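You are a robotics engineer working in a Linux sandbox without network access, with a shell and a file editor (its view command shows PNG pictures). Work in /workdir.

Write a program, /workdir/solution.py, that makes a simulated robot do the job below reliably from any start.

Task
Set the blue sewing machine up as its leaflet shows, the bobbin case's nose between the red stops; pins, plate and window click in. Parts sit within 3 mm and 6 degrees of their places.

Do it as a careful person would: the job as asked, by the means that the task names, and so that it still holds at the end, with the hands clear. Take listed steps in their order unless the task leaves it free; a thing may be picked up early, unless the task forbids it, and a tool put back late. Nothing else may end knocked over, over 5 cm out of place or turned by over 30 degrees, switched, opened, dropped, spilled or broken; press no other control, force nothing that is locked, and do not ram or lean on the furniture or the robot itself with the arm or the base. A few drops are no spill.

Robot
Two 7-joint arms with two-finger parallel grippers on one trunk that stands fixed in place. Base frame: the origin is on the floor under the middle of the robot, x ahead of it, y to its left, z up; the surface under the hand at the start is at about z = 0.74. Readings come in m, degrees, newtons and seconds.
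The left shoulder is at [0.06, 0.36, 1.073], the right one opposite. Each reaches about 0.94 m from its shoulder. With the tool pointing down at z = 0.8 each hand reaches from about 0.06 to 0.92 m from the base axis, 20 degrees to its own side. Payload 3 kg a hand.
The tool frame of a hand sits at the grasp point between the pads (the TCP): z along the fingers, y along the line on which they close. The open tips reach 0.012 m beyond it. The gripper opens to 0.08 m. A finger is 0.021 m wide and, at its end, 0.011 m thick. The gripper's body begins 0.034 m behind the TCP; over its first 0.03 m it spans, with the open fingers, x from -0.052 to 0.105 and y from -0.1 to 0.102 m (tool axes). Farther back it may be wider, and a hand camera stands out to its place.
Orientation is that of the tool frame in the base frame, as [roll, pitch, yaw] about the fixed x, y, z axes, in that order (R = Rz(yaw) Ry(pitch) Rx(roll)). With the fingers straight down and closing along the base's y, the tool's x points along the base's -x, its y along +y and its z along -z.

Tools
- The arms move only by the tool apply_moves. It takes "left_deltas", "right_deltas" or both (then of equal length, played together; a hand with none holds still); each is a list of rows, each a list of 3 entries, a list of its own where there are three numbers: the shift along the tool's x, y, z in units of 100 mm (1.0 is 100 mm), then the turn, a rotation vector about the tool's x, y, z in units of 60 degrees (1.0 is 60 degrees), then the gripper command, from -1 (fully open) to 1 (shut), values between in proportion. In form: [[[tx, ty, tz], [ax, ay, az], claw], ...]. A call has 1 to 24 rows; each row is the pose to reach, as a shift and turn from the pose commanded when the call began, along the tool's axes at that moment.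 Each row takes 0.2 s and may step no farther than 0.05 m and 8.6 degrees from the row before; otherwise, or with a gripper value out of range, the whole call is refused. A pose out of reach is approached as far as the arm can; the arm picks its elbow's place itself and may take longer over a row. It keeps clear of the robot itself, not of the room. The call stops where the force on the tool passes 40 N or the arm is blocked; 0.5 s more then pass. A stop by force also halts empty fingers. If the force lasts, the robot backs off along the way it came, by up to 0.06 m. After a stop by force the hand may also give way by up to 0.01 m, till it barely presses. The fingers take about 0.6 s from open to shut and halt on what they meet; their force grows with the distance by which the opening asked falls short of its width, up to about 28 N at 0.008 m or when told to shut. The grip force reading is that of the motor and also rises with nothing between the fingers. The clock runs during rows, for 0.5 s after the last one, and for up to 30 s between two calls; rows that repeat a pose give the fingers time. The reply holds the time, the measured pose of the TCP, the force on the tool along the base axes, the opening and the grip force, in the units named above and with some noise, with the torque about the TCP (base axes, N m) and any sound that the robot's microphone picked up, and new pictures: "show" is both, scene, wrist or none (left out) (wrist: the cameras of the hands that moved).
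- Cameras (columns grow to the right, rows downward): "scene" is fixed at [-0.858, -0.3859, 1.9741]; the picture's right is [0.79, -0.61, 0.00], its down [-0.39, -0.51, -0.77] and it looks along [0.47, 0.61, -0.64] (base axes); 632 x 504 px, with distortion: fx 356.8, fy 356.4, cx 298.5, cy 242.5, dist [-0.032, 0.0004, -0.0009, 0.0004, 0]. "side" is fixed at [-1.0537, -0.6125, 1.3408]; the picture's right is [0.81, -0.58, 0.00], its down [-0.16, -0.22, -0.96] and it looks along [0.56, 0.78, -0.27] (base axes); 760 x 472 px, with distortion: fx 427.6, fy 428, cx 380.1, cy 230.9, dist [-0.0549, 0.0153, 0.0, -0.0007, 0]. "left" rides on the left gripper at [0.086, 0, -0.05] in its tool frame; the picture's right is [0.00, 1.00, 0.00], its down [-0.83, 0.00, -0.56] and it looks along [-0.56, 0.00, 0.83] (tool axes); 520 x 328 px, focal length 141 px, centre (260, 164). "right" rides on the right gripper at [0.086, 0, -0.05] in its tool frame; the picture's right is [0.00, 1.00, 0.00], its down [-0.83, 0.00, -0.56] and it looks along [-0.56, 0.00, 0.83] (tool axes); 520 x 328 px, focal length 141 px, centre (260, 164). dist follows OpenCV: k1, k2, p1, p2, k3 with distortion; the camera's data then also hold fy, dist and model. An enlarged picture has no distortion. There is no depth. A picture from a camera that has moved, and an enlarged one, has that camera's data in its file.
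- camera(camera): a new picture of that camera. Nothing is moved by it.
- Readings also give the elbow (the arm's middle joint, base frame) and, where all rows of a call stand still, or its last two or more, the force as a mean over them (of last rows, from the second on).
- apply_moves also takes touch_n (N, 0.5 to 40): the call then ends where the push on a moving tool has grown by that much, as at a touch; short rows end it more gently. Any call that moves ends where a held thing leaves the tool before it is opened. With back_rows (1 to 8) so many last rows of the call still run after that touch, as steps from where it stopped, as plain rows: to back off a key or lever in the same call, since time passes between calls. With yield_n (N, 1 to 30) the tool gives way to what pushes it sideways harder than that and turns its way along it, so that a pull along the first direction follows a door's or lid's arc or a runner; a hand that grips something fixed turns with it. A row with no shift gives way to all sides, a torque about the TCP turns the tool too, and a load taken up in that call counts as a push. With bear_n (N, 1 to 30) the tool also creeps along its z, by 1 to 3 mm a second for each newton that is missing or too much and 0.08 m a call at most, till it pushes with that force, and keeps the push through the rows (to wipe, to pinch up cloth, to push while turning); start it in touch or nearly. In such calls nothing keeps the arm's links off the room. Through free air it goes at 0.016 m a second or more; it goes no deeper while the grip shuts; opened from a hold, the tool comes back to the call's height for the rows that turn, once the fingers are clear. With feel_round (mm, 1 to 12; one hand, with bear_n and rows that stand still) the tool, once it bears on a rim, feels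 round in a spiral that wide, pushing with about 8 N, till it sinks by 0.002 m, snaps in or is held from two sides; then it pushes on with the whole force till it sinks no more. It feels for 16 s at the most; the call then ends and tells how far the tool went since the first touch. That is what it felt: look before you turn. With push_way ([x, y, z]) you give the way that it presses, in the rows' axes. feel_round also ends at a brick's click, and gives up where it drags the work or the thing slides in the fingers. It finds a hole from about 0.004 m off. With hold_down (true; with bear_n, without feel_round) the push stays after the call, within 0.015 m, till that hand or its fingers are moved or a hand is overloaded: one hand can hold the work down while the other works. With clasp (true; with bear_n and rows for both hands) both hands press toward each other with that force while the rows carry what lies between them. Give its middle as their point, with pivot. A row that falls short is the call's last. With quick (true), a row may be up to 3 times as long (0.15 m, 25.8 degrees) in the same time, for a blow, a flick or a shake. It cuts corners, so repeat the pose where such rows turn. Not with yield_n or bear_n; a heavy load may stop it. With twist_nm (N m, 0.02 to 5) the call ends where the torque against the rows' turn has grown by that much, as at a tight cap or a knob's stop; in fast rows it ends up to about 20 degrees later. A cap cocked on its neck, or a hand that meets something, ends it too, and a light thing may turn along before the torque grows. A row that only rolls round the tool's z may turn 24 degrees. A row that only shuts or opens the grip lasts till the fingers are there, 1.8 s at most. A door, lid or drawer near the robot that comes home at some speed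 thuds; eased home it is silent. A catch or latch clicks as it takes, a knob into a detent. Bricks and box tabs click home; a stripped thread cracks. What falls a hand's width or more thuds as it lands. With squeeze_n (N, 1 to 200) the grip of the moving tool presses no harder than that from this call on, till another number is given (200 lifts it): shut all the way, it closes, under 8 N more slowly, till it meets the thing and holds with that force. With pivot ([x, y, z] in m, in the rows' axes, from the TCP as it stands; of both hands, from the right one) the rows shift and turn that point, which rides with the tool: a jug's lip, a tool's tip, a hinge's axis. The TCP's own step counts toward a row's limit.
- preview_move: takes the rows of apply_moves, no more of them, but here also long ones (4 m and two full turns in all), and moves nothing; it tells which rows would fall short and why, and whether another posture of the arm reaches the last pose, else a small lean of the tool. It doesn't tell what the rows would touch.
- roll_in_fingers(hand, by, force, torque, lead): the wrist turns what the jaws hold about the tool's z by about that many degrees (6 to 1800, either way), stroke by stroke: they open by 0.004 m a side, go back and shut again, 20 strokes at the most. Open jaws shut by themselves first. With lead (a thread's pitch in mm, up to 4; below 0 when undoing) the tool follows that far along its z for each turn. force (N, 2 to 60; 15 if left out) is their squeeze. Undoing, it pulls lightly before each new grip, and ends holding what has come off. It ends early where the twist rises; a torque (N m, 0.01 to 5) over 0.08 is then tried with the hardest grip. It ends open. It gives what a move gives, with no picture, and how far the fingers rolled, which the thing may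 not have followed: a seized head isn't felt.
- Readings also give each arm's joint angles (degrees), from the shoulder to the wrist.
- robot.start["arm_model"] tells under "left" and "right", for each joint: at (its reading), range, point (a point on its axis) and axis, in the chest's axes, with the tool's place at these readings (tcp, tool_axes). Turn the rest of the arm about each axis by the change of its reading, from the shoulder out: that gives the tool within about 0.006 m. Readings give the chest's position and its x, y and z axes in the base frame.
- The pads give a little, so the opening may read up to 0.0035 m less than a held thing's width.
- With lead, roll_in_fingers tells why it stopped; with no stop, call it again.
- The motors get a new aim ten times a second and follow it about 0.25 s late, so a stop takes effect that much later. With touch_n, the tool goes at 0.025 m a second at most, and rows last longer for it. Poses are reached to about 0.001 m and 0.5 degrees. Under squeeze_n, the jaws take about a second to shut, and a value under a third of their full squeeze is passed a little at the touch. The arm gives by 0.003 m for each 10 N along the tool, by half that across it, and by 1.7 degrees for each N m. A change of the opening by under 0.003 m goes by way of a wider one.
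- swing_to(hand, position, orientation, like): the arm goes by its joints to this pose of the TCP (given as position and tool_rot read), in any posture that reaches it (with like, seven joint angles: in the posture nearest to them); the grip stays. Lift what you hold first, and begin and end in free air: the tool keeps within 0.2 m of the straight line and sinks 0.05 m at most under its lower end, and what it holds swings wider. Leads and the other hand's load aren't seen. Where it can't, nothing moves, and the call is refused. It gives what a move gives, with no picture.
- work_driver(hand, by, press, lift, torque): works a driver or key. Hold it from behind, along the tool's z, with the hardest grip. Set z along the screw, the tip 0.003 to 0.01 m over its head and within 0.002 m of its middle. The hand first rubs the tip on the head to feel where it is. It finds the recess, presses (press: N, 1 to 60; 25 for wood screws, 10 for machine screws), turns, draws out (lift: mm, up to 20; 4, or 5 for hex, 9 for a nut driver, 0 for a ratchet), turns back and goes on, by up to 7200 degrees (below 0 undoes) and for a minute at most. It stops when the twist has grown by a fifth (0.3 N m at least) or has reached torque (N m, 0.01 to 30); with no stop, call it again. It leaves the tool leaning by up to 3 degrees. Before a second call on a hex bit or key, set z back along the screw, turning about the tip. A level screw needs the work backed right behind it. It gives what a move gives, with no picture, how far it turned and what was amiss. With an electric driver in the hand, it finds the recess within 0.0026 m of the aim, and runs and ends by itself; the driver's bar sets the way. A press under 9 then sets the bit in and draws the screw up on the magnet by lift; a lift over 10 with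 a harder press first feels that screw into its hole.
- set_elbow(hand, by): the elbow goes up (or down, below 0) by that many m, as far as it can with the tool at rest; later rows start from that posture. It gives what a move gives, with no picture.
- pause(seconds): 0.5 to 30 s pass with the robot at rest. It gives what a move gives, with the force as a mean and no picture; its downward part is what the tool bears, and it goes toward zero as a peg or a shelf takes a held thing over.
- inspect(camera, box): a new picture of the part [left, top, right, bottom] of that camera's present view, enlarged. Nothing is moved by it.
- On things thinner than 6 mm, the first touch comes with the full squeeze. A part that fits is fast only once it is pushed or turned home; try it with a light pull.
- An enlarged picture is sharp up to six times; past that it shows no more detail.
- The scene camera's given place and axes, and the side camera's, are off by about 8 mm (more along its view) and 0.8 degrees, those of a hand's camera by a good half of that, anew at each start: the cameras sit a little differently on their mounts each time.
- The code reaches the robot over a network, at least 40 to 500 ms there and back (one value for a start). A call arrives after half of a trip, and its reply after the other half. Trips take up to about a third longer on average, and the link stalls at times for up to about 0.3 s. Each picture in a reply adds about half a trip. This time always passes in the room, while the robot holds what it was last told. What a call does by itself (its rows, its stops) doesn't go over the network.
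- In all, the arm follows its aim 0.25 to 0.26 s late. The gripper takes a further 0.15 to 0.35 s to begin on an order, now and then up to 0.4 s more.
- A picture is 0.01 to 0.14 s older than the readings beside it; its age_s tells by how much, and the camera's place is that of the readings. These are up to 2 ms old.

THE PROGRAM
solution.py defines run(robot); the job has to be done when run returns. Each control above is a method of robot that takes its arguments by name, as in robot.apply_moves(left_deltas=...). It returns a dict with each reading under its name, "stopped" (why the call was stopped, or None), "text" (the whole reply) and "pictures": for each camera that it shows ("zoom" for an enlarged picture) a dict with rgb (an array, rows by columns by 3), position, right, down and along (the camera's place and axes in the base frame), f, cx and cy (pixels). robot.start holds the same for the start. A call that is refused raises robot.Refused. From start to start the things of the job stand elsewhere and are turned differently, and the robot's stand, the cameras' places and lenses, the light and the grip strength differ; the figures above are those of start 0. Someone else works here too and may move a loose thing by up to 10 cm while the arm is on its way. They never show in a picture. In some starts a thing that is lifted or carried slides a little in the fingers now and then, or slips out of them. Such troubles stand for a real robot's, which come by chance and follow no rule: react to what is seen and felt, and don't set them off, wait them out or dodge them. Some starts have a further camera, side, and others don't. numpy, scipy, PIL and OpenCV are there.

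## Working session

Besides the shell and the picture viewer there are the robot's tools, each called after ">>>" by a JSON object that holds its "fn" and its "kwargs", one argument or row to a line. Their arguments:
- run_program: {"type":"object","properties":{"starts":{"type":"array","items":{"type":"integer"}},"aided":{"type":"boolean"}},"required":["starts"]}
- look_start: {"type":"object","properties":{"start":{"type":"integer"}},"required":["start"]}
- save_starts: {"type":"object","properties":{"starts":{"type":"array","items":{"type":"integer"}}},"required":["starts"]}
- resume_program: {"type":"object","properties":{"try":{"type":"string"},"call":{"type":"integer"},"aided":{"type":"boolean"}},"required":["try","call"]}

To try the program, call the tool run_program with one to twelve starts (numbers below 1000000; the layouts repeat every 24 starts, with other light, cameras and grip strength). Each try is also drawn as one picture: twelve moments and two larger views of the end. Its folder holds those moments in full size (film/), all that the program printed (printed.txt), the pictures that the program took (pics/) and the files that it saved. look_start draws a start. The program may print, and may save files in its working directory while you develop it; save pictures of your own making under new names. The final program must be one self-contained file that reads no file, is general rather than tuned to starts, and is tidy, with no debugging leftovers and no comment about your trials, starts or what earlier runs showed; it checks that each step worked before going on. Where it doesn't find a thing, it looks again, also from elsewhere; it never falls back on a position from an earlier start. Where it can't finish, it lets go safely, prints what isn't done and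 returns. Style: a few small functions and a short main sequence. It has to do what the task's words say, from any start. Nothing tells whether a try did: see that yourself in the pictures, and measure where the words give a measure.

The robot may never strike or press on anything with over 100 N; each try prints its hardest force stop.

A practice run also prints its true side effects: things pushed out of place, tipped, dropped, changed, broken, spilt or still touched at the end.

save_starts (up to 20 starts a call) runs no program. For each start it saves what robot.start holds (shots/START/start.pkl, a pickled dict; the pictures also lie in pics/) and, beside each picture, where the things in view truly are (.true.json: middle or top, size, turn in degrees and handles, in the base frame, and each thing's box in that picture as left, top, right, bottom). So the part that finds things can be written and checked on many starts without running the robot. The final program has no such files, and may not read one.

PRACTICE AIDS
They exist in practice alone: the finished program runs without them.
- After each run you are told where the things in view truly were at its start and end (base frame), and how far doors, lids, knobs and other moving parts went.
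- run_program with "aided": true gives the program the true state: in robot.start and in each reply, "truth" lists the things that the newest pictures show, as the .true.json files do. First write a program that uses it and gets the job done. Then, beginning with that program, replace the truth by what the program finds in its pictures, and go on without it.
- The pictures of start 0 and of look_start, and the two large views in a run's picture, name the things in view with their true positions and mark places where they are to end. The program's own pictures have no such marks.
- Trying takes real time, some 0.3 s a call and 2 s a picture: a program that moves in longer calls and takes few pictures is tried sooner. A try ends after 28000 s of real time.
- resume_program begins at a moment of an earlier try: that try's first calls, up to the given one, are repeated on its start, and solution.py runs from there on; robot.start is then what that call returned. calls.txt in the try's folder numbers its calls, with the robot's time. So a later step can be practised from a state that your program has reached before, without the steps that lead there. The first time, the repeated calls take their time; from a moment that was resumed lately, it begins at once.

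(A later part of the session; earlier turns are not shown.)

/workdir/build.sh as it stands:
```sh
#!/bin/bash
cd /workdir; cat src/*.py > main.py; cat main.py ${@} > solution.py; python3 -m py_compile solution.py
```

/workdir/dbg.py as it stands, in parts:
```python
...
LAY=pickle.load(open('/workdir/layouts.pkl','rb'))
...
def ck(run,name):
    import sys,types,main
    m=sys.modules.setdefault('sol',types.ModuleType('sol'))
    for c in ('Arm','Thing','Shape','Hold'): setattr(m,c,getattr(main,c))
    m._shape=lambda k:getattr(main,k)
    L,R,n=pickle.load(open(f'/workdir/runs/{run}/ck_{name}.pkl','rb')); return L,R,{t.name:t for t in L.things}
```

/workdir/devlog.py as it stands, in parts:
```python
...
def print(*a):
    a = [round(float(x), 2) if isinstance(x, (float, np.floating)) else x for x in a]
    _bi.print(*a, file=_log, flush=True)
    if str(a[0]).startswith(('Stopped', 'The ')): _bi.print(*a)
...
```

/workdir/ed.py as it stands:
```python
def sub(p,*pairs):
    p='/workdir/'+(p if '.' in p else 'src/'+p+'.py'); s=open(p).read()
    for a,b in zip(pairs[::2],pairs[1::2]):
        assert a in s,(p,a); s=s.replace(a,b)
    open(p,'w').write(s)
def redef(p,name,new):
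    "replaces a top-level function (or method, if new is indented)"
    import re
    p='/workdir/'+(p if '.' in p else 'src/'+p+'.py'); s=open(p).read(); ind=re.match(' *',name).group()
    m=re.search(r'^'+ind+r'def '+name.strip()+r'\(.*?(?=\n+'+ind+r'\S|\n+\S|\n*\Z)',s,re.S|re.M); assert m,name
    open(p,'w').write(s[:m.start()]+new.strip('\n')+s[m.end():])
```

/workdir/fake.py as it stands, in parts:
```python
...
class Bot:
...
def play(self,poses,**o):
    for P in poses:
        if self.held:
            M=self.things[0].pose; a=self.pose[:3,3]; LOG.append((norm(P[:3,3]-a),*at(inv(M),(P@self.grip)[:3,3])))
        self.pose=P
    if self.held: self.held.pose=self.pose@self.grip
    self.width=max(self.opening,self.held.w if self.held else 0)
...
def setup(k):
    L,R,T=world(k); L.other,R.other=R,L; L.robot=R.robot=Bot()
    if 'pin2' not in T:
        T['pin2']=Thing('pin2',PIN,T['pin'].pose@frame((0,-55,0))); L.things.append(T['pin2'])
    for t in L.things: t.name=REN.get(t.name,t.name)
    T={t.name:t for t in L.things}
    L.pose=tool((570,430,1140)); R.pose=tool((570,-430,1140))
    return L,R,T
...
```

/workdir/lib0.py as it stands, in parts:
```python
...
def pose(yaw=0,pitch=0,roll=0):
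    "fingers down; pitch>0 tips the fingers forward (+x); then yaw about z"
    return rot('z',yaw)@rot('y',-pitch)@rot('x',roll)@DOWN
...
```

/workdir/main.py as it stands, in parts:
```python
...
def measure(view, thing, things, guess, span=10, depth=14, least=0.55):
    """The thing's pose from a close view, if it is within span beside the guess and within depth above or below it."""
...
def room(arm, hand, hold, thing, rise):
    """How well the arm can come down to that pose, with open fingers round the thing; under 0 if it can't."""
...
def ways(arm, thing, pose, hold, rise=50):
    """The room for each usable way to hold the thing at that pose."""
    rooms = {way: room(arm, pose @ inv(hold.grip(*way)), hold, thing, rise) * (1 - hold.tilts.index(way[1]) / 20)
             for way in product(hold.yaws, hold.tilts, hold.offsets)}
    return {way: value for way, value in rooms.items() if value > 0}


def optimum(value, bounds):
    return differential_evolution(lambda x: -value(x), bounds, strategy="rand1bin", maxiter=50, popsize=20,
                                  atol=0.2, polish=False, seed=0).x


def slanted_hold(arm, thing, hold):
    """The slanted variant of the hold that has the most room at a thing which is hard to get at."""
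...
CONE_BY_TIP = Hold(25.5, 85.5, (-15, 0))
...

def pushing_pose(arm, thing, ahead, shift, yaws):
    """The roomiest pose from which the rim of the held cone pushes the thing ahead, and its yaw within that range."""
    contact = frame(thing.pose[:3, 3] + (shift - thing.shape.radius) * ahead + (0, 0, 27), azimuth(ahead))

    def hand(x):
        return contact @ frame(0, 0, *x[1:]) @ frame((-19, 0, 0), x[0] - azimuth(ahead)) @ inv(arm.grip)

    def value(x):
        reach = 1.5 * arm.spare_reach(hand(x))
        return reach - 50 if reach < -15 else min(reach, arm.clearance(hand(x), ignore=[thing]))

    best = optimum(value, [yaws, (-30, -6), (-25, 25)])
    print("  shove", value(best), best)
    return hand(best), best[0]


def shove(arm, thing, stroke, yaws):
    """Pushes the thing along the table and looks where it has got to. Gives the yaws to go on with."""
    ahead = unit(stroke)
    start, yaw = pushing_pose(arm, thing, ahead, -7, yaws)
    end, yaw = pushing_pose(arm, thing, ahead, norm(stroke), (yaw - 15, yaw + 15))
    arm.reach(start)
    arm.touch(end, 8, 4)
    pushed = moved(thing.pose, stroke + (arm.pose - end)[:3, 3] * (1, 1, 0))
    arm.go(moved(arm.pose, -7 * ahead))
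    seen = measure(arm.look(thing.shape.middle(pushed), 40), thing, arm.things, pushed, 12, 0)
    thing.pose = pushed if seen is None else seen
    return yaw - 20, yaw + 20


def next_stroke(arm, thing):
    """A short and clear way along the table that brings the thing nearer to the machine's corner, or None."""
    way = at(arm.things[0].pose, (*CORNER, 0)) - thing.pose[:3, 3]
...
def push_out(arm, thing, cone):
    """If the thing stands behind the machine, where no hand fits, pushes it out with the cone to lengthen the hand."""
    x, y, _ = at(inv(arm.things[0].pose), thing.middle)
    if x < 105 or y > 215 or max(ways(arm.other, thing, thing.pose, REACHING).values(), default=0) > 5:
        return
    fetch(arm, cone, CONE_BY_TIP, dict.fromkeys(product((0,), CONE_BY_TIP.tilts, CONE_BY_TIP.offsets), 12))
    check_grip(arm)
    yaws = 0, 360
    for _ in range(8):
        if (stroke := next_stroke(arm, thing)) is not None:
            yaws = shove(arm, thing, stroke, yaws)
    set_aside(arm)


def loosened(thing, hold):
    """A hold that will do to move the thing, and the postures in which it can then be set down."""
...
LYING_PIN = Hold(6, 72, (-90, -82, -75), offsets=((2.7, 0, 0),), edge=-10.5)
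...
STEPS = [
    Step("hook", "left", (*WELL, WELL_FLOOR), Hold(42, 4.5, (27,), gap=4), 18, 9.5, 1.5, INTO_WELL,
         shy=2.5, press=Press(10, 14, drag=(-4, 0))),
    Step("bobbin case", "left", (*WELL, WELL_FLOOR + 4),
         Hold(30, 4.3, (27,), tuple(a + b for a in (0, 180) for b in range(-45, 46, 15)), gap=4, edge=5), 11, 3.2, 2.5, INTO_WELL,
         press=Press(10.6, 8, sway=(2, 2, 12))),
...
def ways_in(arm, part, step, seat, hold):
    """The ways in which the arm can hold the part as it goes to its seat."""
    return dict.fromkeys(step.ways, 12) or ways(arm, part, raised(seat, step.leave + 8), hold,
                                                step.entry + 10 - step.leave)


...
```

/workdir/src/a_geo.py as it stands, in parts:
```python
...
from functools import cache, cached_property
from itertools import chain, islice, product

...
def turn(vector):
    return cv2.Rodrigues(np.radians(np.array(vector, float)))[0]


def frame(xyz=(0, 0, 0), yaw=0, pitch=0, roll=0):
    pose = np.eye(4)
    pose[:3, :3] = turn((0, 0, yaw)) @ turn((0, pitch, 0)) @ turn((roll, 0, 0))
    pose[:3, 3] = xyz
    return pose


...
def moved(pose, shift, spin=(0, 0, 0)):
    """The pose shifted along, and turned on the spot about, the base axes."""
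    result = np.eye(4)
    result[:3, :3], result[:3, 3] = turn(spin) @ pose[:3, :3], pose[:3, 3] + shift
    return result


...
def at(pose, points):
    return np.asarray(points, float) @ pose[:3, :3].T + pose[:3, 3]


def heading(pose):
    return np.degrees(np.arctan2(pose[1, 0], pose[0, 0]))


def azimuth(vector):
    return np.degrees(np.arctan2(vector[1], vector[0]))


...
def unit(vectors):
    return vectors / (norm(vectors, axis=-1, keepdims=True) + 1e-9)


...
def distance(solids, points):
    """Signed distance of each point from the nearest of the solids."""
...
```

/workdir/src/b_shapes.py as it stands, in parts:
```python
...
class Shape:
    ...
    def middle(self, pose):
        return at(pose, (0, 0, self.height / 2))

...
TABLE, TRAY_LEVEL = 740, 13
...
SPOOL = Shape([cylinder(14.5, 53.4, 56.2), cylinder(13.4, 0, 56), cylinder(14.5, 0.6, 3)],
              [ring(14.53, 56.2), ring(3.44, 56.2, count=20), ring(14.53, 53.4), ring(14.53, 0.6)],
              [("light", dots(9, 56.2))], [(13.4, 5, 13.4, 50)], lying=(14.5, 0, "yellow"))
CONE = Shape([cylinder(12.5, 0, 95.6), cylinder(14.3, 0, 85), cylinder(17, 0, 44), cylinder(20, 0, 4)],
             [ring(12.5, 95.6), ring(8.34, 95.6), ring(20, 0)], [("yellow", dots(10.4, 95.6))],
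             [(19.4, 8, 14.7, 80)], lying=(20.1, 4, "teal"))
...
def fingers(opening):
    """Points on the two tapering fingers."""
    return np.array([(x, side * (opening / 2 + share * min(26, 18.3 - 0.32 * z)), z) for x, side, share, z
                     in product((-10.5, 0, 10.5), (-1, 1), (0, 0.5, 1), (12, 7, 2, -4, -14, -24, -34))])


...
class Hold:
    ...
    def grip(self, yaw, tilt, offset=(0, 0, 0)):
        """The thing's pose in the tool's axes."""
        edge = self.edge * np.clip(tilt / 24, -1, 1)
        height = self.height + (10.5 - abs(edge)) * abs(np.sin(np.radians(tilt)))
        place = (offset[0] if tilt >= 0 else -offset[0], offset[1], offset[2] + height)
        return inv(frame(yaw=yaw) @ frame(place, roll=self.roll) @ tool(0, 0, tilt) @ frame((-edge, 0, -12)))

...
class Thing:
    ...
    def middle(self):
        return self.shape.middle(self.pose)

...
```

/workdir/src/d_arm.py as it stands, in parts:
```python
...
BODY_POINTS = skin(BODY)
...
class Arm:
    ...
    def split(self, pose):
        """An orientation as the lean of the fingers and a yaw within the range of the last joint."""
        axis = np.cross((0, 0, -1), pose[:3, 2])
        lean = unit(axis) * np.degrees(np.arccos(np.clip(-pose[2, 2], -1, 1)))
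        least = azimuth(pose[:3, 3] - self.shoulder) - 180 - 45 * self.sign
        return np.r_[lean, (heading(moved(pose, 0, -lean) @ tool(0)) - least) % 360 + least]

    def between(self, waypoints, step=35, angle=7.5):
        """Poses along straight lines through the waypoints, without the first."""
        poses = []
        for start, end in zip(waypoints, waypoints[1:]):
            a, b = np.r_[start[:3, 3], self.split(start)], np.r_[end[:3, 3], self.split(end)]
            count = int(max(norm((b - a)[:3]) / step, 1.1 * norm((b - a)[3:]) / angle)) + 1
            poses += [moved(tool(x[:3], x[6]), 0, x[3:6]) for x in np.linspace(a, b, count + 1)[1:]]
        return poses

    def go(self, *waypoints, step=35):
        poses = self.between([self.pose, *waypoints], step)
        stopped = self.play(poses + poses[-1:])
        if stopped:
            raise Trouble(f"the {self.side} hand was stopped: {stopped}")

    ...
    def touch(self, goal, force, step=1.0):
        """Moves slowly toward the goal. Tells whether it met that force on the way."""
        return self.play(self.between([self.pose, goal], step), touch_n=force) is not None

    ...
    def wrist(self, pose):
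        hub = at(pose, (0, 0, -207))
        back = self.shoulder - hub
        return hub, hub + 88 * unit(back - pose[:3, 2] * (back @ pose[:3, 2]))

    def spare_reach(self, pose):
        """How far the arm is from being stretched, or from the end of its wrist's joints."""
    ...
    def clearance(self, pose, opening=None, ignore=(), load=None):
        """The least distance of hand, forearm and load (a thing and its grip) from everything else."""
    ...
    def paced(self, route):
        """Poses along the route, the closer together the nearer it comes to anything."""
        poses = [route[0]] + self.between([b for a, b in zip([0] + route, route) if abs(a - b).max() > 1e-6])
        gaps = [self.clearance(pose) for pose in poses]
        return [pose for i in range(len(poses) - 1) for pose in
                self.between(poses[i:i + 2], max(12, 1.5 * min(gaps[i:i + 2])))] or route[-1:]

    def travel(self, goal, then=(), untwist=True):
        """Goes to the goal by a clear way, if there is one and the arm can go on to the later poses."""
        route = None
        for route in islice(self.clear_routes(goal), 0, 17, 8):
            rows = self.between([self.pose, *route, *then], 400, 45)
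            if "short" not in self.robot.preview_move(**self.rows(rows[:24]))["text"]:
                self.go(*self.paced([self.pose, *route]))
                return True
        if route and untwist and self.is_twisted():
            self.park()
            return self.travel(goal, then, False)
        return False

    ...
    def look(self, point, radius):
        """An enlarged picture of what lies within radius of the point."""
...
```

```bash
cd /workdir && cat > t59.py <<'EOF'
from fake import *
def f(xy):
    L,R,T=setup(12); M=T['machine'].pose
    for st in STEPS[:6]: T[st.name].pose=M@frame(st.seat)
    T['cone'].pose=M@frame((-70,215,0))
    s=T['spool']; s.pose=M@frame((*xy,0))
    loose,_=loosened(s,STEPS[10].hold)
    h=slanted_hold(L,s,loose); r=max(ways(L,s,s.pose,h).values(),default=0)
    return xy,round(r,1),round(max(ways(L,s,s.pose,loose).values(),default=0),1),h.tilts,h.roll
with Pool(2) as P:
    for r in P.imap(f,[(133,130),(120,155),(135,160),(150,160),(112,170),(125,175),(140,180),(150,190)]): print(r)
EOF
time OMP_NUM_THREADS=1 python3 t59.py; python3 - <<'EOF'
from dbg import *
for k in (1,4,12,16,17,18): print(k,{n:np.round(v,0) for n,v in LAY[k].items() if n in('machine','spool','block','pin')} if isinstance(LAY[k],dict) else LAY[k])
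EOF
```

```text
((133, 130), 0, 0, (np.float64(52.799967624447206),), np.float64(6.150146642783354))
((120, 155), 0, 0, (np.float64(28.007651649699213),), np.float64(28.18684662684098))
((135, 160), 0, 0, (np.float64(23.107771741424838),), np.float64(33.3126958377807))
((150, 160), 0, 0, (np.float64(25.309429892821985),), np.float64(34.89104608269118))
((112, 170), np.float64(1.9), 0, (np.float64(41.01174553473056),), np.float64(3.6586008334641686))
((125, 175), np.float64(1.4), 0, (np.float64(39.159165232207755),), np.float64(7.9451798932070705))
((140, 180), np.float64(2.8), 0, (np.float64(11.084991404783233),), np.float64(33.092212519339064))
((150, 190), np.float64(4.9), 0, (np.float64(-3.4794532102633147),), np.float64(34.2823886255495))
1 (array([ 0.66, -0.3 ]), [{'name': 'rotary hook', 'centre': [0.535, -0.05, 0.746], 'size': [0.042, 0.042, 0.011], 'yaw': -23.0, 'tilt': 0, 'foot_top_z': [0.74, 0.751], 'box': [134, 90, 152, 107]}, {'name': 'bobbin case', 'centre': [0.6, 0.031, 0.746], 'size': [0.03, 0.041, 0.012], 'yaw': -67.0, 'tilt': 0, 'foot_top_z': [0.74, 0.752], 'box': [172, 114, 184, 128]}, {'name': 'wound bobbin', 'centre': [0.553, 0.161, 0.746], 'size': [0.02, 0.02, 0.012], 'yaw': -88.0, 'tilt': 0, 'foot_top_z': [0.74, 0.752], 'box': [215, 101, 223, 109]}, {'name': 'bare bobbin', 'centre': [0.573, 0.209, 0.746], 'size': [0.02, 0.02, 0.012], 'yaw': -14.0, 'tilt': 0, 'foot_top_z': [0.74, 0.752], 'box': [233, 108, 240, 116]}, {'name': 'flat-bed attachment', 'centre': [0.787, 0.21, 0.766], 'size': [0.156, 0.042, 0.052], 'yaw': -87.0, 'tilt': 0, 'foot_top_z': [0.74, 0.792], 'box': [218, 164, 263, 183]}, {'name': 'spool felt', 'centre': [0.693, 0.119, 0.755], 'size': [0.046, 0.046, 0.004], 'yaw': -91.0, 'tilt': 0, 'foot_top_z': [0.753, 0.757], 'box': [206, 143,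 220, 155]}, {'name': 'spool felt', 'centre': [0.692, 0.049, 0.755], 'size': [0.046, 0.046, 0.004], 'yaw': -91.0, 'tilt': 0, 'foot_top_z': [0.753, 0.757], 'box': [185, 143, 199, 155]}, {'name': 'sewing cone', 'centre': [0.554, 0.288, 0.788], 'size': [0.04, 0.038, 0.095], 'yaw': 160.0, 'tilt': 0, 'foot_top_z': [0.74, 0.835], 'box': [256, 98, 269, 119]}, {'name': 'thread spool', 'centre': [0.831, -0.129, 0.768], 'size': [0.029, 0.029, 0.056], 'yaw': 31.0, 'tilt': 0, 'foot_top_z': [0.74, 0.796], 'box': [146, 175, 163, 190]}, {'name': 'spool holder', 'centre': [0.52, 0.104, 0.746], 'size': [0.034, 0.034, 0.013], 'yaw': 60.0, 'tilt': 0, 'foot_top_z': [0.74, 0.753], 'box': [190, 86, 203, 99]}, {'name': 'hook plate', 'centre': [0.696, 0.254, 0.755], 'size': [0.082, 0.053, 0.005], 'yaw': -91.0, 'tilt': 0, 'foot_top_z': [0.753, 0.758], 'box': [240, 142, 265, 157]}, {'name': 'bobbin window', 'centre': [0.694, 0.174, 0.758], 'size': [0.034, 0.034, 0.01], 'yaw': -91.0, 'tilt': 0, 'foot_top_z': [0.753, 0.763], 'box': [224, 145, 234, 154]}, {'name': 'spool pin', 'centre': [0.772, 0.046, 0.793], 'size': [0.009, 0.009, 0.094], 'yaw': -87.0, 'tilt': 0, 'foot_top_z': [0.746, 0.84], 'box': [187, 168, 198, 184]}, {'name': 'spool pin', 'centre': [0.775, -0.009, 0.793], 'size': [0.009, 0.009, 0.094], 'yaw': -87.0, 'tilt': 0, 'foot_top_z': [0.746, 0.84], 'box': [171, 169, 183, 185]}])
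4 (array([ 0.66, -0.2 ]), [{'name': 'rotary hook', 'centre': [0.606, 0.027, 0.746], 'size': [0.042, 0.042, 0.011], 'yaw': 94.0, 'tilt': 0, 'foot_top_z': [0.74, 0.751], 'box': [184, 145, 199, 158]}, {'name': 'bobbin case', 'centre': [0.566, 0.124, 0.746], 'size': [0.03, 0.041, 0.012], 'yaw': 124.0, 'tilt': 0, 'foot_top_z': [0.74, 0.752], 'box': [214, 135, 227, 147]}, {'name': 'wound bobbin', 'centre': [0.595, 0.206, 0.746], 'size': [0.02, 0.02, 0.012], 'yaw': -72.0, 'tilt': 0, 'foot_top_z': [0.74, 0.752], 'box': [245, 145, 252, 153]}, {'name': 'bare bobbin', 'centre': [0.567, 0.278, 0.746], 'size': [0.02, 0.02, 0.012], 'yaw': -80.0, 'tilt': 0, 'foot_top_z': [0.74, 0.752], 'box': [269, 136, 276, 144]}, {'name': 'flat-bed attachment', 'centre': [0.783, 0.31, 0.766], 'size': [0.156, 0.042, 0.052], 'yaw': -94.0, 'tilt': 0, 'foot_top_z': [0.74, 0.792], 'box': [257, 187, 302, 207]}, {'name': 'spool felt', 'centre': [0.687, 0.179, 0.755], 'size': [0.046, 0.046, 0.004], 'yaw': -91.0, 'tilt': 0, 'foot_top_z': [0.753, 0.757], 'box': [235, 168, 248, 180]}, {'name': 'spool felt', 'centre': [0.685, 0.109, 0.755], 'size': [0.046, 0.046, 0.004], 'yaw': -91.0, 'tilt': 0, 'foot_top_z': [0.753, 0.757], 'box': [214, 168, 228, 179]}, {'name': 'sewing cone', 'centre': [0.562, 0.399, 0.788], 'size': [0.04, 0.038, 0.095], 'yaw': 119.0, 'tilt': 0, 'foot_top_z': [0.74, 0.835], 'box': [306, 132, 331, 159]}, {'name': 'thread spool', 'centre': [0.79, -0.059, 0.768], 'size': [0.029, 0.029, 0.056], 'yaw': -96.0, 'tilt': 0, 'foot_top_z': [0.74, 0.796], 'box': [171, 190, 187, 207]}, {'name': 'spool holder', 'centre': [0.536, 0.191, 0.746], 'size': [0.034, 0.034, 0.013], 'yaw': -104.0, 'tilt': 0, 'foot_top_z': [0.74, 0.753], 'box': [236, 124, 248, 135]}, {'name': 'hook plate', 'centre': [0.689, 0.314, 0.755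], 'size': [0.082, 0.053, 0.005], 'yaw': -91.0, 'tilt': 0, 'foot_top_z': [0.753, 0.758], 'box': [269, 168, 295, 181]}, {'name': 'bobbin window', 'centre': [0.688, 0.234, 0.758], 'size': [0.034, 0.034, 0.01], 'yaw': -91.0, 'tilt': 0, 'foot_top_z': [0.753, 0.763], 'box': [253, 170, 263, 178]}, {'name': 'spool pin', 'centre': [0.791, 0.132, 0.793], 'size': [0.009, 0.009, 0.094], 'yaw': -90.0, 'tilt': 0, 'foot_top_z': [0.746, 0.84], 'box': [226, 196, 232, 215]}, {'name': 'spool pin', 'centre': [0.791, 0.077, 0.793], 'size': [0.009, 0.009, 0.094], 'yaw': -90.0, 'tilt': 0, 'foot_top_z': [0.746, 0.84], 'box': [209, 196, 218, 215]}])
12 (array([ 0.71, -0.2 ]), [{'name': 'rotary hook', 'centre': [0.615, 0.059, 0.746], 'size': [0.042, 0.042, 0.011], 'yaw': 81.0, 'tilt': 0, 'foot_top_z': [0.74, 0.751], 'box': [142, 124, 159, 138]}, {'name': 'bobbin case', 'centre': [0.76, 0.032, 0.746], 'size': [0.03, 0.041, 0.012], 'yaw': -90.0, 'tilt': 0, 'foot_top_z': [0.74, 0.752], 'box': [154, 164, 165, 175]}, {'name': 'wound bobbin', 'centre': [0.645, 0.207, 0.746], 'size': [0.02, 0.02, 0.012], 'yaw': -124.0, 'tilt': 0, 'foot_top_z': [0.74, 0.752], 'box': [197, 137, 205, 144]}, {'name': 'bare bobbin', 'centre': [0.622, 0.288, 0.746], 'size': [0.02, 0.02, 0.012], 'yaw': -91.0, 'tilt': 0, 'foot_top_z': [0.74, 0.752], 'box': [222, 130, 229, 138]}, {'name': 'flat-bed attachment', 'centre': [0.854, 0.296, 0.766], 'size': [0.156, 0.042, 0.052], 'yaw': 108.0, 'tilt': 0, 'foot_top_z': [0.74, 0.792], 'box': [213, 180, 255, 205]}, {'name': 'spool felt', 'centre': [0.745, 0.184, 0.755], 'size': [0.046, 0.046, 0.004], 'yaw': -91.0, 'tilt': 0, 'foot_top_z': [0.753, 0.757], 'box': [193, 162, 207, 173]}, {'name': 'spool felt', 'centre': [0.744, 0.114, 0.755], 'size': [0.046, 0.046, 0.004], 'yaw': -91.0, 'tilt':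 0, 'foot_top_z': [0.753, 0.757], 'box': [173, 162, 187, 173]}, {'name': 'sewing cone', 'centre': [0.637, 0.406, 0.788], 'size': [0.04, 0.038, 0.095], 'yaw': 50.0, 'tilt': 0, 'foot_top_z': [0.74, 0.835], 'box': [257, 132, 270, 157]}, {'name': 'thread spool', 'centre': [0.857, -0.095, 0.768], 'size': [0.029, 0.029, 0.056], 'yaw': 92.0, 'tilt': 0, 'foot_top_z': [0.74, 0.796], 'box': [124, 185, 143, 201]}, {'name': 'spool holder', 'centre': [0.58, 0.147, 0.746], 'size': [0.034, 0.034, 0.013], 'yaw': 147.0, 'tilt': 0, 'foot_top_z': [0.74, 0.753], 'box': [170, 114, 182, 126]}, {'name': 'hook plate', 'centre': [0.746, 0.319, 0.755], 'size': [0.082, 0.053, 0.005], 'yaw': -91.0, 'tilt': 0, 'foot_top_z': [0.753, 0.758], 'box': [226, 162, 250, 175]}, {'name': 'bobbin window', 'centre': [0.745, 0.239, 0.758], 'size': [0.034, 0.034, 0.01], 'yaw': -91.0, 'tilt': 0, 'foot_top_z': [0.753, 0.763], 'box': [211, 164, 221, 172]}, {'name': 'spool pin', 'centre': [0.862, 0.144, 0.793], 'size': [0.009, 0.009, 0.094], 'yaw': -101.0, 'tilt': 0, 'foot_top_z': [0.746, 0.84], 'box': [187, 192, 197, 209]}, {'name': 'spool pin', 'centre': [0.852, 0.09, 0.793], 'size': [0.009, 0.009, 0.094], 'yaw': -101.0, 'tilt': 0, 'foot_top_z': [0.746, 0.84], 'box': [171, 190, 183, 207]}])
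16 (array([ 0.66, -0.25]), [{'name': 'rotary hook', 'centre': [0.51, 0.028, 0.746], 'size': [0.042, 0.042, 0.011], 'yaw': -134.0, 'tilt': 0, 'foot_top_z': [0.74, 0.751], 'box': [138, 83, 160, 103]}, {'name': 'bobbin case', 'centre': [0.58, 0.054, 0.746], 'size': [0.03, 0.041, 0.012], 'yaw': -51.0, 'tilt': 0, 'foot_top_z': [0.74, 0.752], 'box': [161, 115, 177, 130]}, {'name': 'wound bobbin', 'centre': [0.522, 0.096, 0.746], 'size': [0.02, 0.02, 0.012], 'yaw': 66.0, 'tilt': 0, 'foot_top_z': [0.74, 0.752], 'box': [174, 94, 185, 104]}, {'name': 'bare bobbin', 'centre': [0.568, 0.273, 0.746], 'size': [0.02, 0.02, 0.012], 'yaw': -128.0, 'tilt': 0, 'foot_top_z': [0.74, 0.752], 'box': [249, 114, 257, 123]}, {'name': 'flat-bed attachment', 'centre': [0.802, 0.201, 0.766], 'size': [0.156, 0.042, 0.052], 'yaw': -89.0, 'tilt': 0, 'foot_top_z': [0.74, 0.792], 'box': [207, 180, 257, 200]}, {'name': 'spool felt', 'centre': [0.696, 0.148, 0.755], 'size': [0.046, 0.046, 0.004], 'yaw': -90.0, 'tilt': 0, 'foot_top_z': [0.753, 0.757], 'box': [205, 155, 221, 168]}, {'name': 'spool felt', 'centre': [0.695, 0.078, 0.755], 'size': [0.046, 0.046, 0.004], 'yaw': -90.0, 'tilt': 0, 'foot_top_z': [0.753, 0.757], 'box': [182, 155, 198, 168]}, {'name': 'sewing cone', 'centre': [0.597, -0.035, 0.788], 'size': [0.04, 0.038, 0.095], 'yaw': 21.0, 'tilt': 0, 'foot_top_z': [0.74, 0.835], 'box': [105, 121, 149, 149]}, {'name': 'thread spool', 'centre': [0.819, -0.09, 0.768], 'size': [0.029, 0.029, 0.056], 'yaw': -120.0, 'tilt': 0, 'foot_top_z': [0.74, 0.796], 'box': [139, 185, 159, 203]}, {'name': 'spool holder', 'centre': [0.617, 0.181, 0.746], 'size': [0.034, 0.034, 0.013], 'yaw': -40.0, 'tilt': 0, 'foot_top_z': [0.74, 0.753], 'box': [215, 130, 227, 141]}, {'name': 'hook plate', 'centre': [0.696, 0.283, 0.755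], 'size': [0.082, 0.053, 0.005], 'yaw': -90.0, 'tilt': 0, 'foot_top_z': [0.753, 0.758], 'box': [243, 154, 271, 169]}, {'name': 'bobbin window', 'centre': [0.696, 0.203, 0.758], 'size': [0.034, 0.034, 0.01], 'yaw': -90.0, 'tilt': 0, 'foot_top_z': [0.753, 0.763], 'box': [225, 157, 237, 166]}, {'name': 'spool pin', 'centre': [0.792, 0.04, 0.793], 'size': [0.009, 0.009, 0.094], 'yaw': -92.0, 'tilt': 0, 'foot_top_z': [0.746, 0.84], 'box': [174, 185, 188, 205]}, {'name': 'spool pin', 'centre': [0.791, -0.015, 0.793], 'size': [0.009, 0.009, 0.094], 'yaw': -92.0, 'tilt': 0, 'foot_top_z': [0.746, 0.84], 'box': [155, 185, 171, 205]}])
17 (array([ 0.66, -0.3 ]), [{'name': 'rotary hook', 'centre': [0.614, 0.229, 0.746], 'size': [0.042, 0.042, 0.011], 'yaw': 5.0, 'tilt': 0, 'foot_top_z': [0.74, 0.751], 'box': [220, 106, 237, 123]}, {'name': 'bobbin case', 'centre': [0.667, -0.046, 0.746], 'size': [0.03, 0.041, 0.012], 'yaw': 177.0, 'tilt': 0, 'foot_top_z': [0.74, 0.752], 'box': [128, 128, 146, 139]}, {'name': 'wound bobbin', 'centre': [0.626, 0.028, 0.746], 'size': [0.02, 0.02, 0.012], 'yaw': 180.0, 'tilt': 0, 'foot_top_z': [0.74, 0.752], 'box': [151, 115, 162, 124]}, {'name': 'bare bobbin', 'centre': [0.582, 0.1, 0.746], 'size': [0.02, 0.02, 0.012], 'yaw': -61.0, 'tilt': 0, 'foot_top_z': [0.74, 0.752], 'box': [172, 98, 182, 107]}, {'name': 'flat-bed attachment', 'centre': [0.821, 0.215, 0.766], 'size': [0.156, 0.042, 0.052], 'yaw': -71.0, 'tilt': 0, 'foot_top_z': [0.74, 0.792], 'box': [207, 163, 254, 193]}, {'name': 'spool felt', 'centre': [0.705, 0.114, 0.755], 'size': [0.046, 0.046, 0.004], 'yaw': -95.0, 'tilt': 0, 'foot_top_z': [0.753, 0.757], 'box': [186, 139, 202, 153]}, {'name': 'spool felt', 'centre': [0.699, 0.044, 0.755], 'size': [0.046, 0.046, 0.004], 'yaw': -95.0, 'tilt':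 0, 'foot_top_z': [0.753, 0.757], 'box': [162, 137, 178, 152]}, {'name': 'sewing cone', 'centre': [0.596, 0.311, 0.788], 'size': [0.04, 0.038, 0.095], 'yaw': 68.0, 'tilt': 0, 'foot_top_z': [0.74, 0.835], 'box': [251, 99, 266, 124]}, {'name': 'thread spool', 'centre': [0.807, -0.13, 0.768], 'size': [0.029, 0.029, 0.056], 'yaw': 154.0, 'tilt': 0, 'foot_top_z': [0.74, 0.796], 'box': [116, 167, 138, 185]}, {'name': 'spool holder', 'centre': [0.576, 0.0, 0.746], 'size': [0.034, 0.034, 0.013], 'yaw': -43.0, 'tilt': 0, 'foot_top_z': [0.74, 0.753], 'box': [131, 92, 146, 107]}, {'name': 'hook plate', 'centre': [0.717, 0.249, 0.755], 'size': [0.082, 0.053, 0.005], 'yaw': -95.0, 'tilt': 0, 'foot_top_z': [0.753, 0.758], 'box': [225, 141, 253, 158]}, {'name': 'bobbin window', 'centre': [0.71, 0.169, 0.758], 'size': [0.034, 0.034, 0.01], 'yaw': -95.0, 'tilt': 0, 'foot_top_z': [0.753, 0.763], 'box': [207, 142, 218, 153]}, {'name': 'spool pin', 'centre': [0.795, 0.03, 0.793], 'size': [0.009, 0.009, 0.094], 'yaw': -90.0, 'tilt': 0, 'foot_top_z': [0.746, 0.84], 'box': [161, 170, 177, 188]}, {'name': 'spool pin', 'centre': [0.795, -0.025, 0.793], 'size': [0.009, 0.009, 0.094], 'yaw': -90.0, 'tilt': 0, 'foot_top_z': [0.746, 0.84], 'box': [142, 170, 160, 188]}])
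18 (array([ 0.66, -0.25]), [{'name': 'rotary hook', 'centre': [0.562, -0.002, 0.746], 'size': [0.042, 0.042, 0.011], 'yaw': -48.0, 'tilt': 0, 'foot_top_z': [0.74, 0.751], 'box': [138, 100, 156, 116]}, {'name': 'bobbin case', 'centre': [0.565, 0.091, 0.746], 'size': [0.03, 0.041, 0.012], 'yaw': 111.0, 'tilt': 0, 'foot_top_z': [0.74, 0.752], 'box': [174, 102, 188, 117]}, {'name': 'wound bobbin', 'centre': [0.596, 0.178, 0.746], 'size': [0.02, 0.02, 0.012], 'yaw': 0.0, 'tilt': 0, 'foot_top_z': [0.74, 0.752], 'box': [210, 117, 218, 125]}, {'name': 'bare bobbin', 'centre': [0.604, 0.324, 0.746], 'size': [0.02, 0.02, 0.012], 'yaw': 42.0, 'tilt': 0, 'foot_top_z': [0.74, 0.752], 'box': [261, 119, 268, 127]}, {'name': 'flat-bed attachment', 'centre': [0.784, 0.282, 0.766], 'size': [0.156, 0.042, 0.052], 'yaw': -96.0, 'tilt': 0, 'foot_top_z': [0.74, 0.792], 'box': [228, 165, 275, 186]}, {'name': 'spool felt', 'centre': [0.683, 0.097, 0.755], 'size': [0.046, 0.046, 0.004], 'yaw': -94.0, 'tilt': 0, 'foot_top_z': [0.753, 0.757], 'box': [185, 142, 201, 155]}, {'name': 'spool felt', 'centre': [0.679, 0.027, 0.755], 'size': [0.046, 0.046, 0.004], 'yaw': -94.0, 'tilt': 0, 'foot_top_z': [0.753, 0.757], 'box': [163, 141, 179, 154]}, {'name': 'sewing cone', 'centre': [0.536, 0.266, 0.788], 'size': [0.04, 0.038, 0.095], 'yaw': -58.0, 'tilt': 0, 'foot_top_z': [0.74, 0.835], 'box': [233, 89, 251, 112]}, {'name': 'thread spool', 'centre': [0.809, -0.136, 0.768], 'size': [0.029, 0.029, 0.056], 'yaw': 70.0, 'tilt': 0, 'foot_top_z': [0.74, 0.796], 'box': [126, 173, 146, 190]}, {'name': 'spool holder', 'centre': [0.546, 0.176, 0.746], 'size': [0.034, 0.034, 0.013], 'yaw': 124.0, 'tilt': 0, 'foot_top_z': [0.74, 0.753], 'box': [204, 95, 217, 108]}, {'name': 'hook plate', 'centre': [0.692, 0.231, 0.755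], 'size': [0.082, 0.053, 0.005], 'yaw': -94.0, 'tilt': 0, 'foot_top_z': [0.753, 0.758], 'box': [222, 143, 248, 159]}, {'name': 'bobbin window', 'centre': [0.687, 0.151, 0.758], 'size': [0.034, 0.034, 0.01], 'yaw': -94.0, 'tilt': 0, 'foot_top_z': [0.753, 0.763], 'box': [205, 145, 216, 154]}, {'name': 'spool pin', 'centre': [0.775, 0.068, 0.793], 'size': [0.009, 0.009, 0.094], 'yaw': -87.0, 'tilt': 0, 'foot_top_z': [0.746, 0.84], 'box': [180, 172, 193, 189]}, {'name': 'spool pin', 'centre': [0.778, 0.013, 0.793], 'size': [0.009, 0.009, 0.094], 'yaw': -87.0, 'tilt': 0, 'foot_top_z': [0.746, 0.84], 'box': [163, 172, 177, 189]}])
real	0m30.620s
user	0m59.087s
sys	0m0.065s
```

```bash
cd /workdir && cat > t60.py <<'EOF'
from fake import *
def f(a):
    xy,az=a
    L,R,T=setup(12); M=T['machine'].pose
    for st in STEPS[:6]: T[st.name].pose=M@frame(st.seat)
    s=T['spool']; s.pose=M@frame((*xy,0)); R.held=T['cone']; R.width=25
    ahead=turn((0,0,az))@(1,0,0)
    contact=frame(s.pose[:3,3]-14.5*ahead+(0,0,27),az)
    def hand(x):
        R.grip=CONE_BY_TIP.grip(0,x[3])
        return contact@frame(0,0,*x[1:3])@frame((-19,0,0),x[0]-az)@inv(R.grip)
    def value(x):
        h=hand(x); r=1.5*R.spare_reach(h)
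        return r-50 if r<-15 else min(r,R.clearance(h,ignore=[s]))
    b=optimum(value,[(140,220),(-45,-4),(-40,40),(-50,50)]); h=hand(b)
    return xy,az,round(value(b),1),b.round(),at(inv(M),h[:3,3]).round(),R.split(h).round()
with Pool(2) as P:
    for r in P.imap(f,[((149,105),120),((130,140),120),((115,170),120),((113,185),100),((113,185),120),((105,192),130),((140,180),97),((150,190),90)]): print(r)
EOF
time OMP_NUM_THREADS=1 python3 t60.py
```

```text
((149, 105), 120, np.float64(9.1), array([182.,  -8.,  -4., -12.]), array([167.,  61., 122.]), array([  9., -11.,   0., 181.]))
((130, 140), 120, np.float64(4.6), array([183., -16.,  -2., -14.]), array([158.,  87., 118.]), array([ 15.,  -8.,   0., 181.]))
((115, 170), 120, np.float64(-0.2), array([179., -18.,   5., -24.]), array([156., 119., 116.]), array([ 12., -10.,   0., 177.]))
((113, 185), 100, np.float64(-2.6), array([180., -16.,  18., -31.]), array([154., 132., 114.]), array([ 13., -10.,   0., 179.]))
((113, 185), 120, np.float64(-1.7), array([179., -21.,   2., -20.]), array([151., 128., 114.]), array([ 16.,  -8.,   0., 176.]))
((105, 192), 130, np.float64(-3.7), array([181., -22.,  -1., -20.]), array([148., 137., 113.]), array([ 18.,  -8.,   0., 178.]))
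((140, 180), 97, np.float64(-0.4), array([186., -14.,   6., -18.]), array([158., 125., 119.]), array([ 15., -10.,   0., 184.]))
((150, 190), 90, np.float64(-1.4), array([185., -12.,   5., -17.]), array([159., 136., 120.]), array([ 14., -12.,   0., 184.]))
real	0m51.310s
user	1m36.981s
sys	0m0.079s
```

```bash
cd /workdir && python3 - <<'EOF'
from ed import *
redef('d_arm','    paced','''
    def follow(self, route):
        """Goes along the route, the slower the nearer it comes to anything, and by feel where it is very near."""
        poses = [self.pose] + self.between([self.pose, *route])
        gaps = [self.clearance(pose) for pose in poses]
        legs = [(min(gaps[i:i + 2]), poses[i:i + 2]) for i in range(len(poses) - 1)]
        for is_tight, some in groupby(legs, key=lambda leg: leg[0] < 6):
            steps = [pose for gap, leg in some for pose in self.between(leg, max(12, 1.5 * gap))]
            self.go(*steps, **({"touch_n": 15} if is_tight else {}))
''')
sub('d_arm','self.go(*self.paced([self.pose, *route]))','self.follow(route)','def go(self, *waypoints, step=35):','def go(self, *waypoints, step=35, **options):','stopped = self.play(poses + poses[-1:])','stopped = self.play(poses + poses[-1:], **options)',
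'''            count = int(max(norm((b - a)[:3]) / step, 1.1 * norm((b - a)[3:]) / angle)) + 1
''','''            count = int(np.ceil(max(norm((b - a)[:3]) / step, 1.1 * norm((b - a)[3:]) / angle) - 1e-6))
''','''        return poses

    def go(''','''        return poses or waypoints[-1:]

    def go(''')
sub('a_geo','import chain, islice','import chain, groupby, islice')
redef('f_handle','pushing_pose','''
def pushing_pose(arm, thing, ahead, shift, yaws):
    """The roomiest pose from which the rim of the held cone pushes the thing ahead: its room, itself and its yaw."""
    contact = frame(thing.pose[:3, 3] + (shift - thing.shape.radius) * ahead + (0, 0, 27), azimuth(ahead))

    def hand(x):
        return contact @ frame(0, 0, *x[1:]) @ frame((-19, 0, 0), x[0] - azimuth(ahead)) @ inv(arm.grip)

    def value(x):
        reach = 3 * arm.spare_reach(hand(x))
        return reach - 50 if reach < -30 else min(reach, arm.clearance(hand(x), ignore=[thing]))

    best = optimum(value, [yaws, (-30, -6), (-25, 25)])
    print("  shove", value(best), best)
    return value(best), hand(best), best[0]
''')
redef('f_handle','shove','''
def shove(arm, thing, stroke, yaws):
    """Pushes the thing along the table and looks where it has got to. Gives the yaws to go on with, if there was room."""
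    ahead = unit(stroke)
    gap, start, yaw = pushing_pose(arm, thing, ahead, -5, yaws)
    for length in norm(stroke) * np.array((1, 0.6, 0.3)) if gap > 1 else ():
        gap, end, end_yaw = pushing_pose(arm, thing, ahead, length, (yaw - 15, yaw + 15))
        if gap > 0:
            arm.reach(start)
            arm.touch(end, 8, 4)
            pushed = moved(thing.pose, length * ahead + (arm.pose - end)[:3, 3] * (1, 1, 0))
            arm.touch(arm.between([end, start], 7)[0], 15, 4)
            seen = measure(arm.look(thing.shape.middle(pushed), 40), thing, arm.things, pushed, 12, 0)
            thing.pose = pushed if seen is None else seen
            return end_yaw - 20, end_yaw + 20
''')
sub('f_handle','''        if (stroke := next_stroke(arm, thing)) is not None:''','''        if yaws and (stroke := next_stroke(arm, thing)) is not None:''')
EOF
./build.sh; cat > t61.py <<'EOF'
from ov import *
from fake import Bot
L,R,T=ck('047_start28','end'); L.robot=R.robot=Bot(); pin=T['left pin']; M=T['machine'].pose
step=STEPS[7]; seat=M@frame(step.seat)
print(at(inv(M),pin.middle),heading(pin.pose@frame(pitch=-90)),pin.pose[:3,2])
there=ways_in(R,pin,step,seat,LYING_PIN); print(len(there),sorted({w[1] for w in there}),max(there.values()))
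for a in L,R: print(a.side,{k[:2]:round(v,1) for k,v in ways(a,pin,pin.pose,LYING_PIN).items()})
for y,t in product(LYING_PIN.yaws,LYING_PIN.tilts):
    h=pin.pose@inv(LYING_PIN.grip(y,t,(2.7,0,0)))
    if h[2,2]<-.9: print(y,t,L.split(h).round(),[round(a.spare_reach(h)) for a in (L,R)],round(L.clearance(h,16,[pin]),1),round(at(h,fingers(16))[:,2].min()-TABLE,1))
EOF
python3 t61.py; (ONLY=spool OMP_NUM_THREADS=1 python3 fake.py 12 4)
```

```text
[-116.08  247.65    3.83] 0.16244866214782236 [ 1.    0.   -0.02]
7 [-82, -75] 10.721130472976665
left {}
right {}
165 -90 [ -15.    1.    0. -180.] [100, 114] -12.5 -5.2
165 -82 [ -15.    9.    0. -181.] [95, 90] -9.5 -5.2
165 -75 [ -15.   16.    0. -182.] [91, 69] -12.9 -5.2
180 -90 [  -0.    1.    0. -180.] [108, 122] -12.7 0.6
180 -82 [  -0.    9.    0. -180.] [105, 119] -9.3 0.6
180 -75 [  -0.   16.    0. -180.] [103, 105] -13.8 0.6
195 -90 [  15.    1.    0. -180.] [117, 116] -16.9 -5.2
195 -82 [  15.    9.    0. -179.] [116, 110] -18.4 -5.2
195 -75 [  15.   16.    0. -178.] [115, 105] -20.6 -5.2
-- 12 cpu 126
push l60/0:12 r90/-15:12 S10[178, -6, -1] S7[181, -14, -1] S8[181, -13, -1] S2[181, -20, -1] S2[181, -22, 6] S-3[176, -25, 6] S-1[178, -24, 6] S-0[180, -23, 6][119. 157.  28.]
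spool     len    0 high    0 zmax   0 xmin    0 !! neither hand can get at the spool. FAIL
-- 4 cpu 67
push l0/0:12 r90/-15:12 S26[180, -10, 7] S19[180, -17, 8] S16[181, -11, 14] S9[182, -13, 14] S10[188, -10, -2] S9[178, -21, -14][ 95. 197.  28.]
spool     len 1183 high  416 zmax 337 xmin -110 l270/27:9 r105/-35:12
```

```bash
cd /workdir && cat > t60.py <<'EOF'
from fake import *
def f(a):
    xy,az,rad=a
    L,R,T=setup(12); M=T['machine'].pose; m=T['machine']
    s=Thing('',SPOOL,M@frame((*xy,0))); R.held=T['cone']; R.width=25
    ahead=turn((0,0,az))@(1,0,0)
    def hand(x):
        contact=frame(s.pose[:3,3]-14.5*ahead+(0,0,x[5]),az)
        R.grip=replace(CONE_BY_TIP,height=x[4]).grip(0,x[3])
        return contact@frame(0,0,*x[1:3])@frame((-19,0,0),x[0]-az)@inv(R.grip)
    def parts(x):
        h=hand(x); hub,w=R.wrist(h)
        J=np.array([hub,w]+[w+d*unit(R.shoulder-w+(0,0,120)) for d in (40,80,120,160)])
        return 3*R.spare_reach(h),m.distance(at(h,BODY_POINTS)).min(),m.distance(J).min()-rad,m.distance(at(h@R.grip,CONE.points)).min()
    b=optimum(lambda x:min(parts(x)),[(140,220),(-45,-4),(-40,40),(-50,50),(60,87),(12,30)]); h=hand(b)
    return a,np.round(parts(b),1),b.round(),at(inv(M),h[:3,3]).round(),R.split(h).round()
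with Pool(2) as P:
    for r in P.imap(f,[((115,170),120,54),((115,170),120,44),((113,182),110,54),((113,182),110,44),((113,182),110,34),((113,182),110,0)]): print(r)
EOF
time OMP_NUM_THREADS=1 python3 t60.py
```

```text
(((115, 170), 120, 54), array([-0.9, -0.6,  0. , 14.9]), array([170., -23.,  -2., -15.,  87.,  26.]), array([149., 106., 111.]), array([ 18.,  -5.,   0., 167.]))
(((115, 170), 120, 44), array([13. ,  0.1,  5.4, 16.5]), array([183., -20.,   6., -26.,  86.,  27.]), array([158., 117., 115.]), array([ 15., -11.,   0., 181.]))
(((113, 182), 110, 54), array([ 3.1, -3.5, -0.7,  9.4]), array([179., -20.,   8., -22.,  86.,  25.]), array([149., 125., 113.]), array([ 15.,  -8.,   0., 177.]))
(((113, 182), 110, 44), array([-0.1, -1.8, -0.2, 10.7]), array([172., -25.,   9., -25.,  78.,  29.]), array([152., 121., 105.]), array([ 16.,  -8.,   0., 171.]))
(((113, 182), 110, 34), array([ 7.8,  1.4,  6.4, 10.9]), array([184., -22.,  16., -34.,  87.,  25.]), array([161., 127., 111.]), array([ 17., -12.,   0., 182.]))
(((113, 182), 110, 0), array([8.6, 9.2, 8.8, 8.5]), array([176., -41.,  10., -30.,  84.,  28.]), array([161., 101.,  90.]), array([ 32.,  -8.,   0., 171.]))
real	0m29.843s
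user	0m58.689s
sys	0m0.041s
```

```bash
cd /workdir && python3 - <<'EOF'
from ed import *
redef('f_handle','shove','''
def shove(arm, thing, stroke, yaws):
    """Pushes the thing along the table and looks where it has got to. Gives the yaws to go on with, if there was room."""
    ahead = unit(stroke)
    gap, start, yaw = pushing_pose(arm, thing, ahead, -5, yaws)
    if gap < 0.5:
        return None
    _, end, yaw = pushing_pose(arm, thing, ahead, norm(stroke), (yaw - 15, yaw + 15))
    arm.reach(start)
    arm.touch(end, 8, 4)
    pushed = moved(thing.pose, stroke + (arm.pose - end)[:3, 3] * (1, 1, 0))
    arm.touch(arm.between([arm.pose, start], 7)[0], 15, 4)
    seen = measure(arm.look(thing.shape.middle(pushed), 40), thing, arm.things, pushed, 12, 0)
    thing.pose = pushed if seen is None else seen
    return yaw - 20, yaw + 20
''')
EOF
./build.sh; (ONLY=spool OMP_NUM_THREADS=1 python3 fake.py 12 16); cat drop.py dr.sh
```

```text
-- 12 cpu 118
push l60/0:12 r90/-15:12 S10[178, -6, -1] S7[181, -14, -1] S8[181, -13, -1] S2[181, -20, -1] S2[181, -22, 6] S-3[176, -25, 6] S-2[180, -16, -10][111. 186.  28.]
spool     len 1289 high  416 zmax 337 xmin -110 l88/36:11 r105/-35:12
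-- 16 cpu 78
push r0/-15:12 S17[150, -10, -9] S19[164, -17, -6] S19[171, -6, 4] S19[182, -14, 3] S20[181, -12, 4] S12[188, -18, 3][ 95. 197.  28.]
spool     len 1167 high  416 zmax 337 xmin -110 l300/27:8 r105/-35:12
import os, random
_R = random.Random(int(1e4 * abs(np.sum(np.array([0.1])))))
TODO, SEEN = set(), {}
_go = Arm.go
def _drop_go(self, *waypoints, step=35):
    if self.held and self.held.name in TODO and _R.random() < (0.25 if len(waypoints) == 1 else 0.65):
        t = self.held; TODO.discard(t.name)
        poses = self.between([self.pose, *waypoints], step); poses += poses[-1:] * 5
        n = _R.randrange(0, len(poses) - 5)
        if n > 18: self.play(poses[:n - 18]); poses, n = poses[n - 18:], 18
        rows = self.rows(poses[:n + 5])
        for r in rows[self.side + '_deltas'][n:]: r[2] = float(np.clip(1 - (self.width + 5) / 40, -1, 1))
        self.note(self.robot.apply_moves(**rows, show='none')); self.held = None
        self.robot.pause(seconds=1); self.set_opening(0); SEEN.clear()
        print('DROP', t.name, at(inv(self.things[0].pose), t.pose[:3, 3]).round())
        self.robot.camera(camera='scene')
        raise Trouble(f"the {t.name} slipped out of the fingers")
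    _go(self, *waypoints, step=step)
Arm.go = _drop_go
_getattr = Spy.__getattr__
def _ga(s, name):
    f = _getattr(s, name)
    def call(**kw):
        rep = f(**kw)
        if rep.get('pictures'):
            for x in rep.get('truth') or []: SEEN[x['name'], x.get('id', round(x['centre'][0], 2) if 'felt' in x['name'] or x['name'] == 'spool pin' else 0)] = x
        return rep
    return call
Spy.__getattr__ = _ga
KEY = {'hook': 'rotary', 'plate': 'hook plate', 'spool': 'thread spool', 'holder': 'holder', 'pin': 'spool pin'}
_find_again = find_again
def find_again(arm, thing):
    try: _find_again(arm, thing)
    finally:
        M = inv(arm.things[0].pose); last = thing.name.split()[-1]; key = thing.name if last == 'bobbin' else KEY.get(last, last)
        print('FOUND', thing.name, None if thing.pose is None else (at(M, thing.middle).round().tolist(), round(np.degrees(np.arccos(np.clip(thing.pose[2, 2], -1, 1))))),
              'TRUE', [(at(M, 1000 * np.array(x['centre'])).round().tolist(), x.get('tilt')) for (n, _), x in SEEN.items() if key in n and 'block' not in n])
_carry2 = carry_out
def carry_out(arm, part, step, seat):
    _R.seed(int(arm.robot.start['left_position'][0] * 1e4) + len(part.name) * 977 + SEED + sum(map(ord, part.name)))
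    if not WHICH or part.name in WHICH: TODO.add(part.name)
    try: _carry2(arm, part, step, seat)
    except Trouble as trouble:
        print('Stopped:', trouble)
        if part.pose is None: part.pose = raised(seat, -2000)
        for a in (arm, arm.other):
            try: withdraw(a)
            except Trouble as trouble: print('Stopped:', trouble); raise
SEED, WHICH = 0, ()
#!/bin/bash
for d in runs/$1*; do echo "-- $d"; grep -E "^(DROP|FOUND|Stopped|Trying|Traceback)" $d/log.txt | grep -v slipped | sed -E 's/Trying again: /  !/; s/\.0//g; s/np.float64//g; s/FOUND [a-z ]+/ F/; s/the (left |right |wound |bare |bobbin |spool )?[a-z]+\.$//' | awk '/^DROP/{n=0} {if(n++<'${N:-5}' || /^Stopped/)print}' | cut -c1-${W:-130}; done
```

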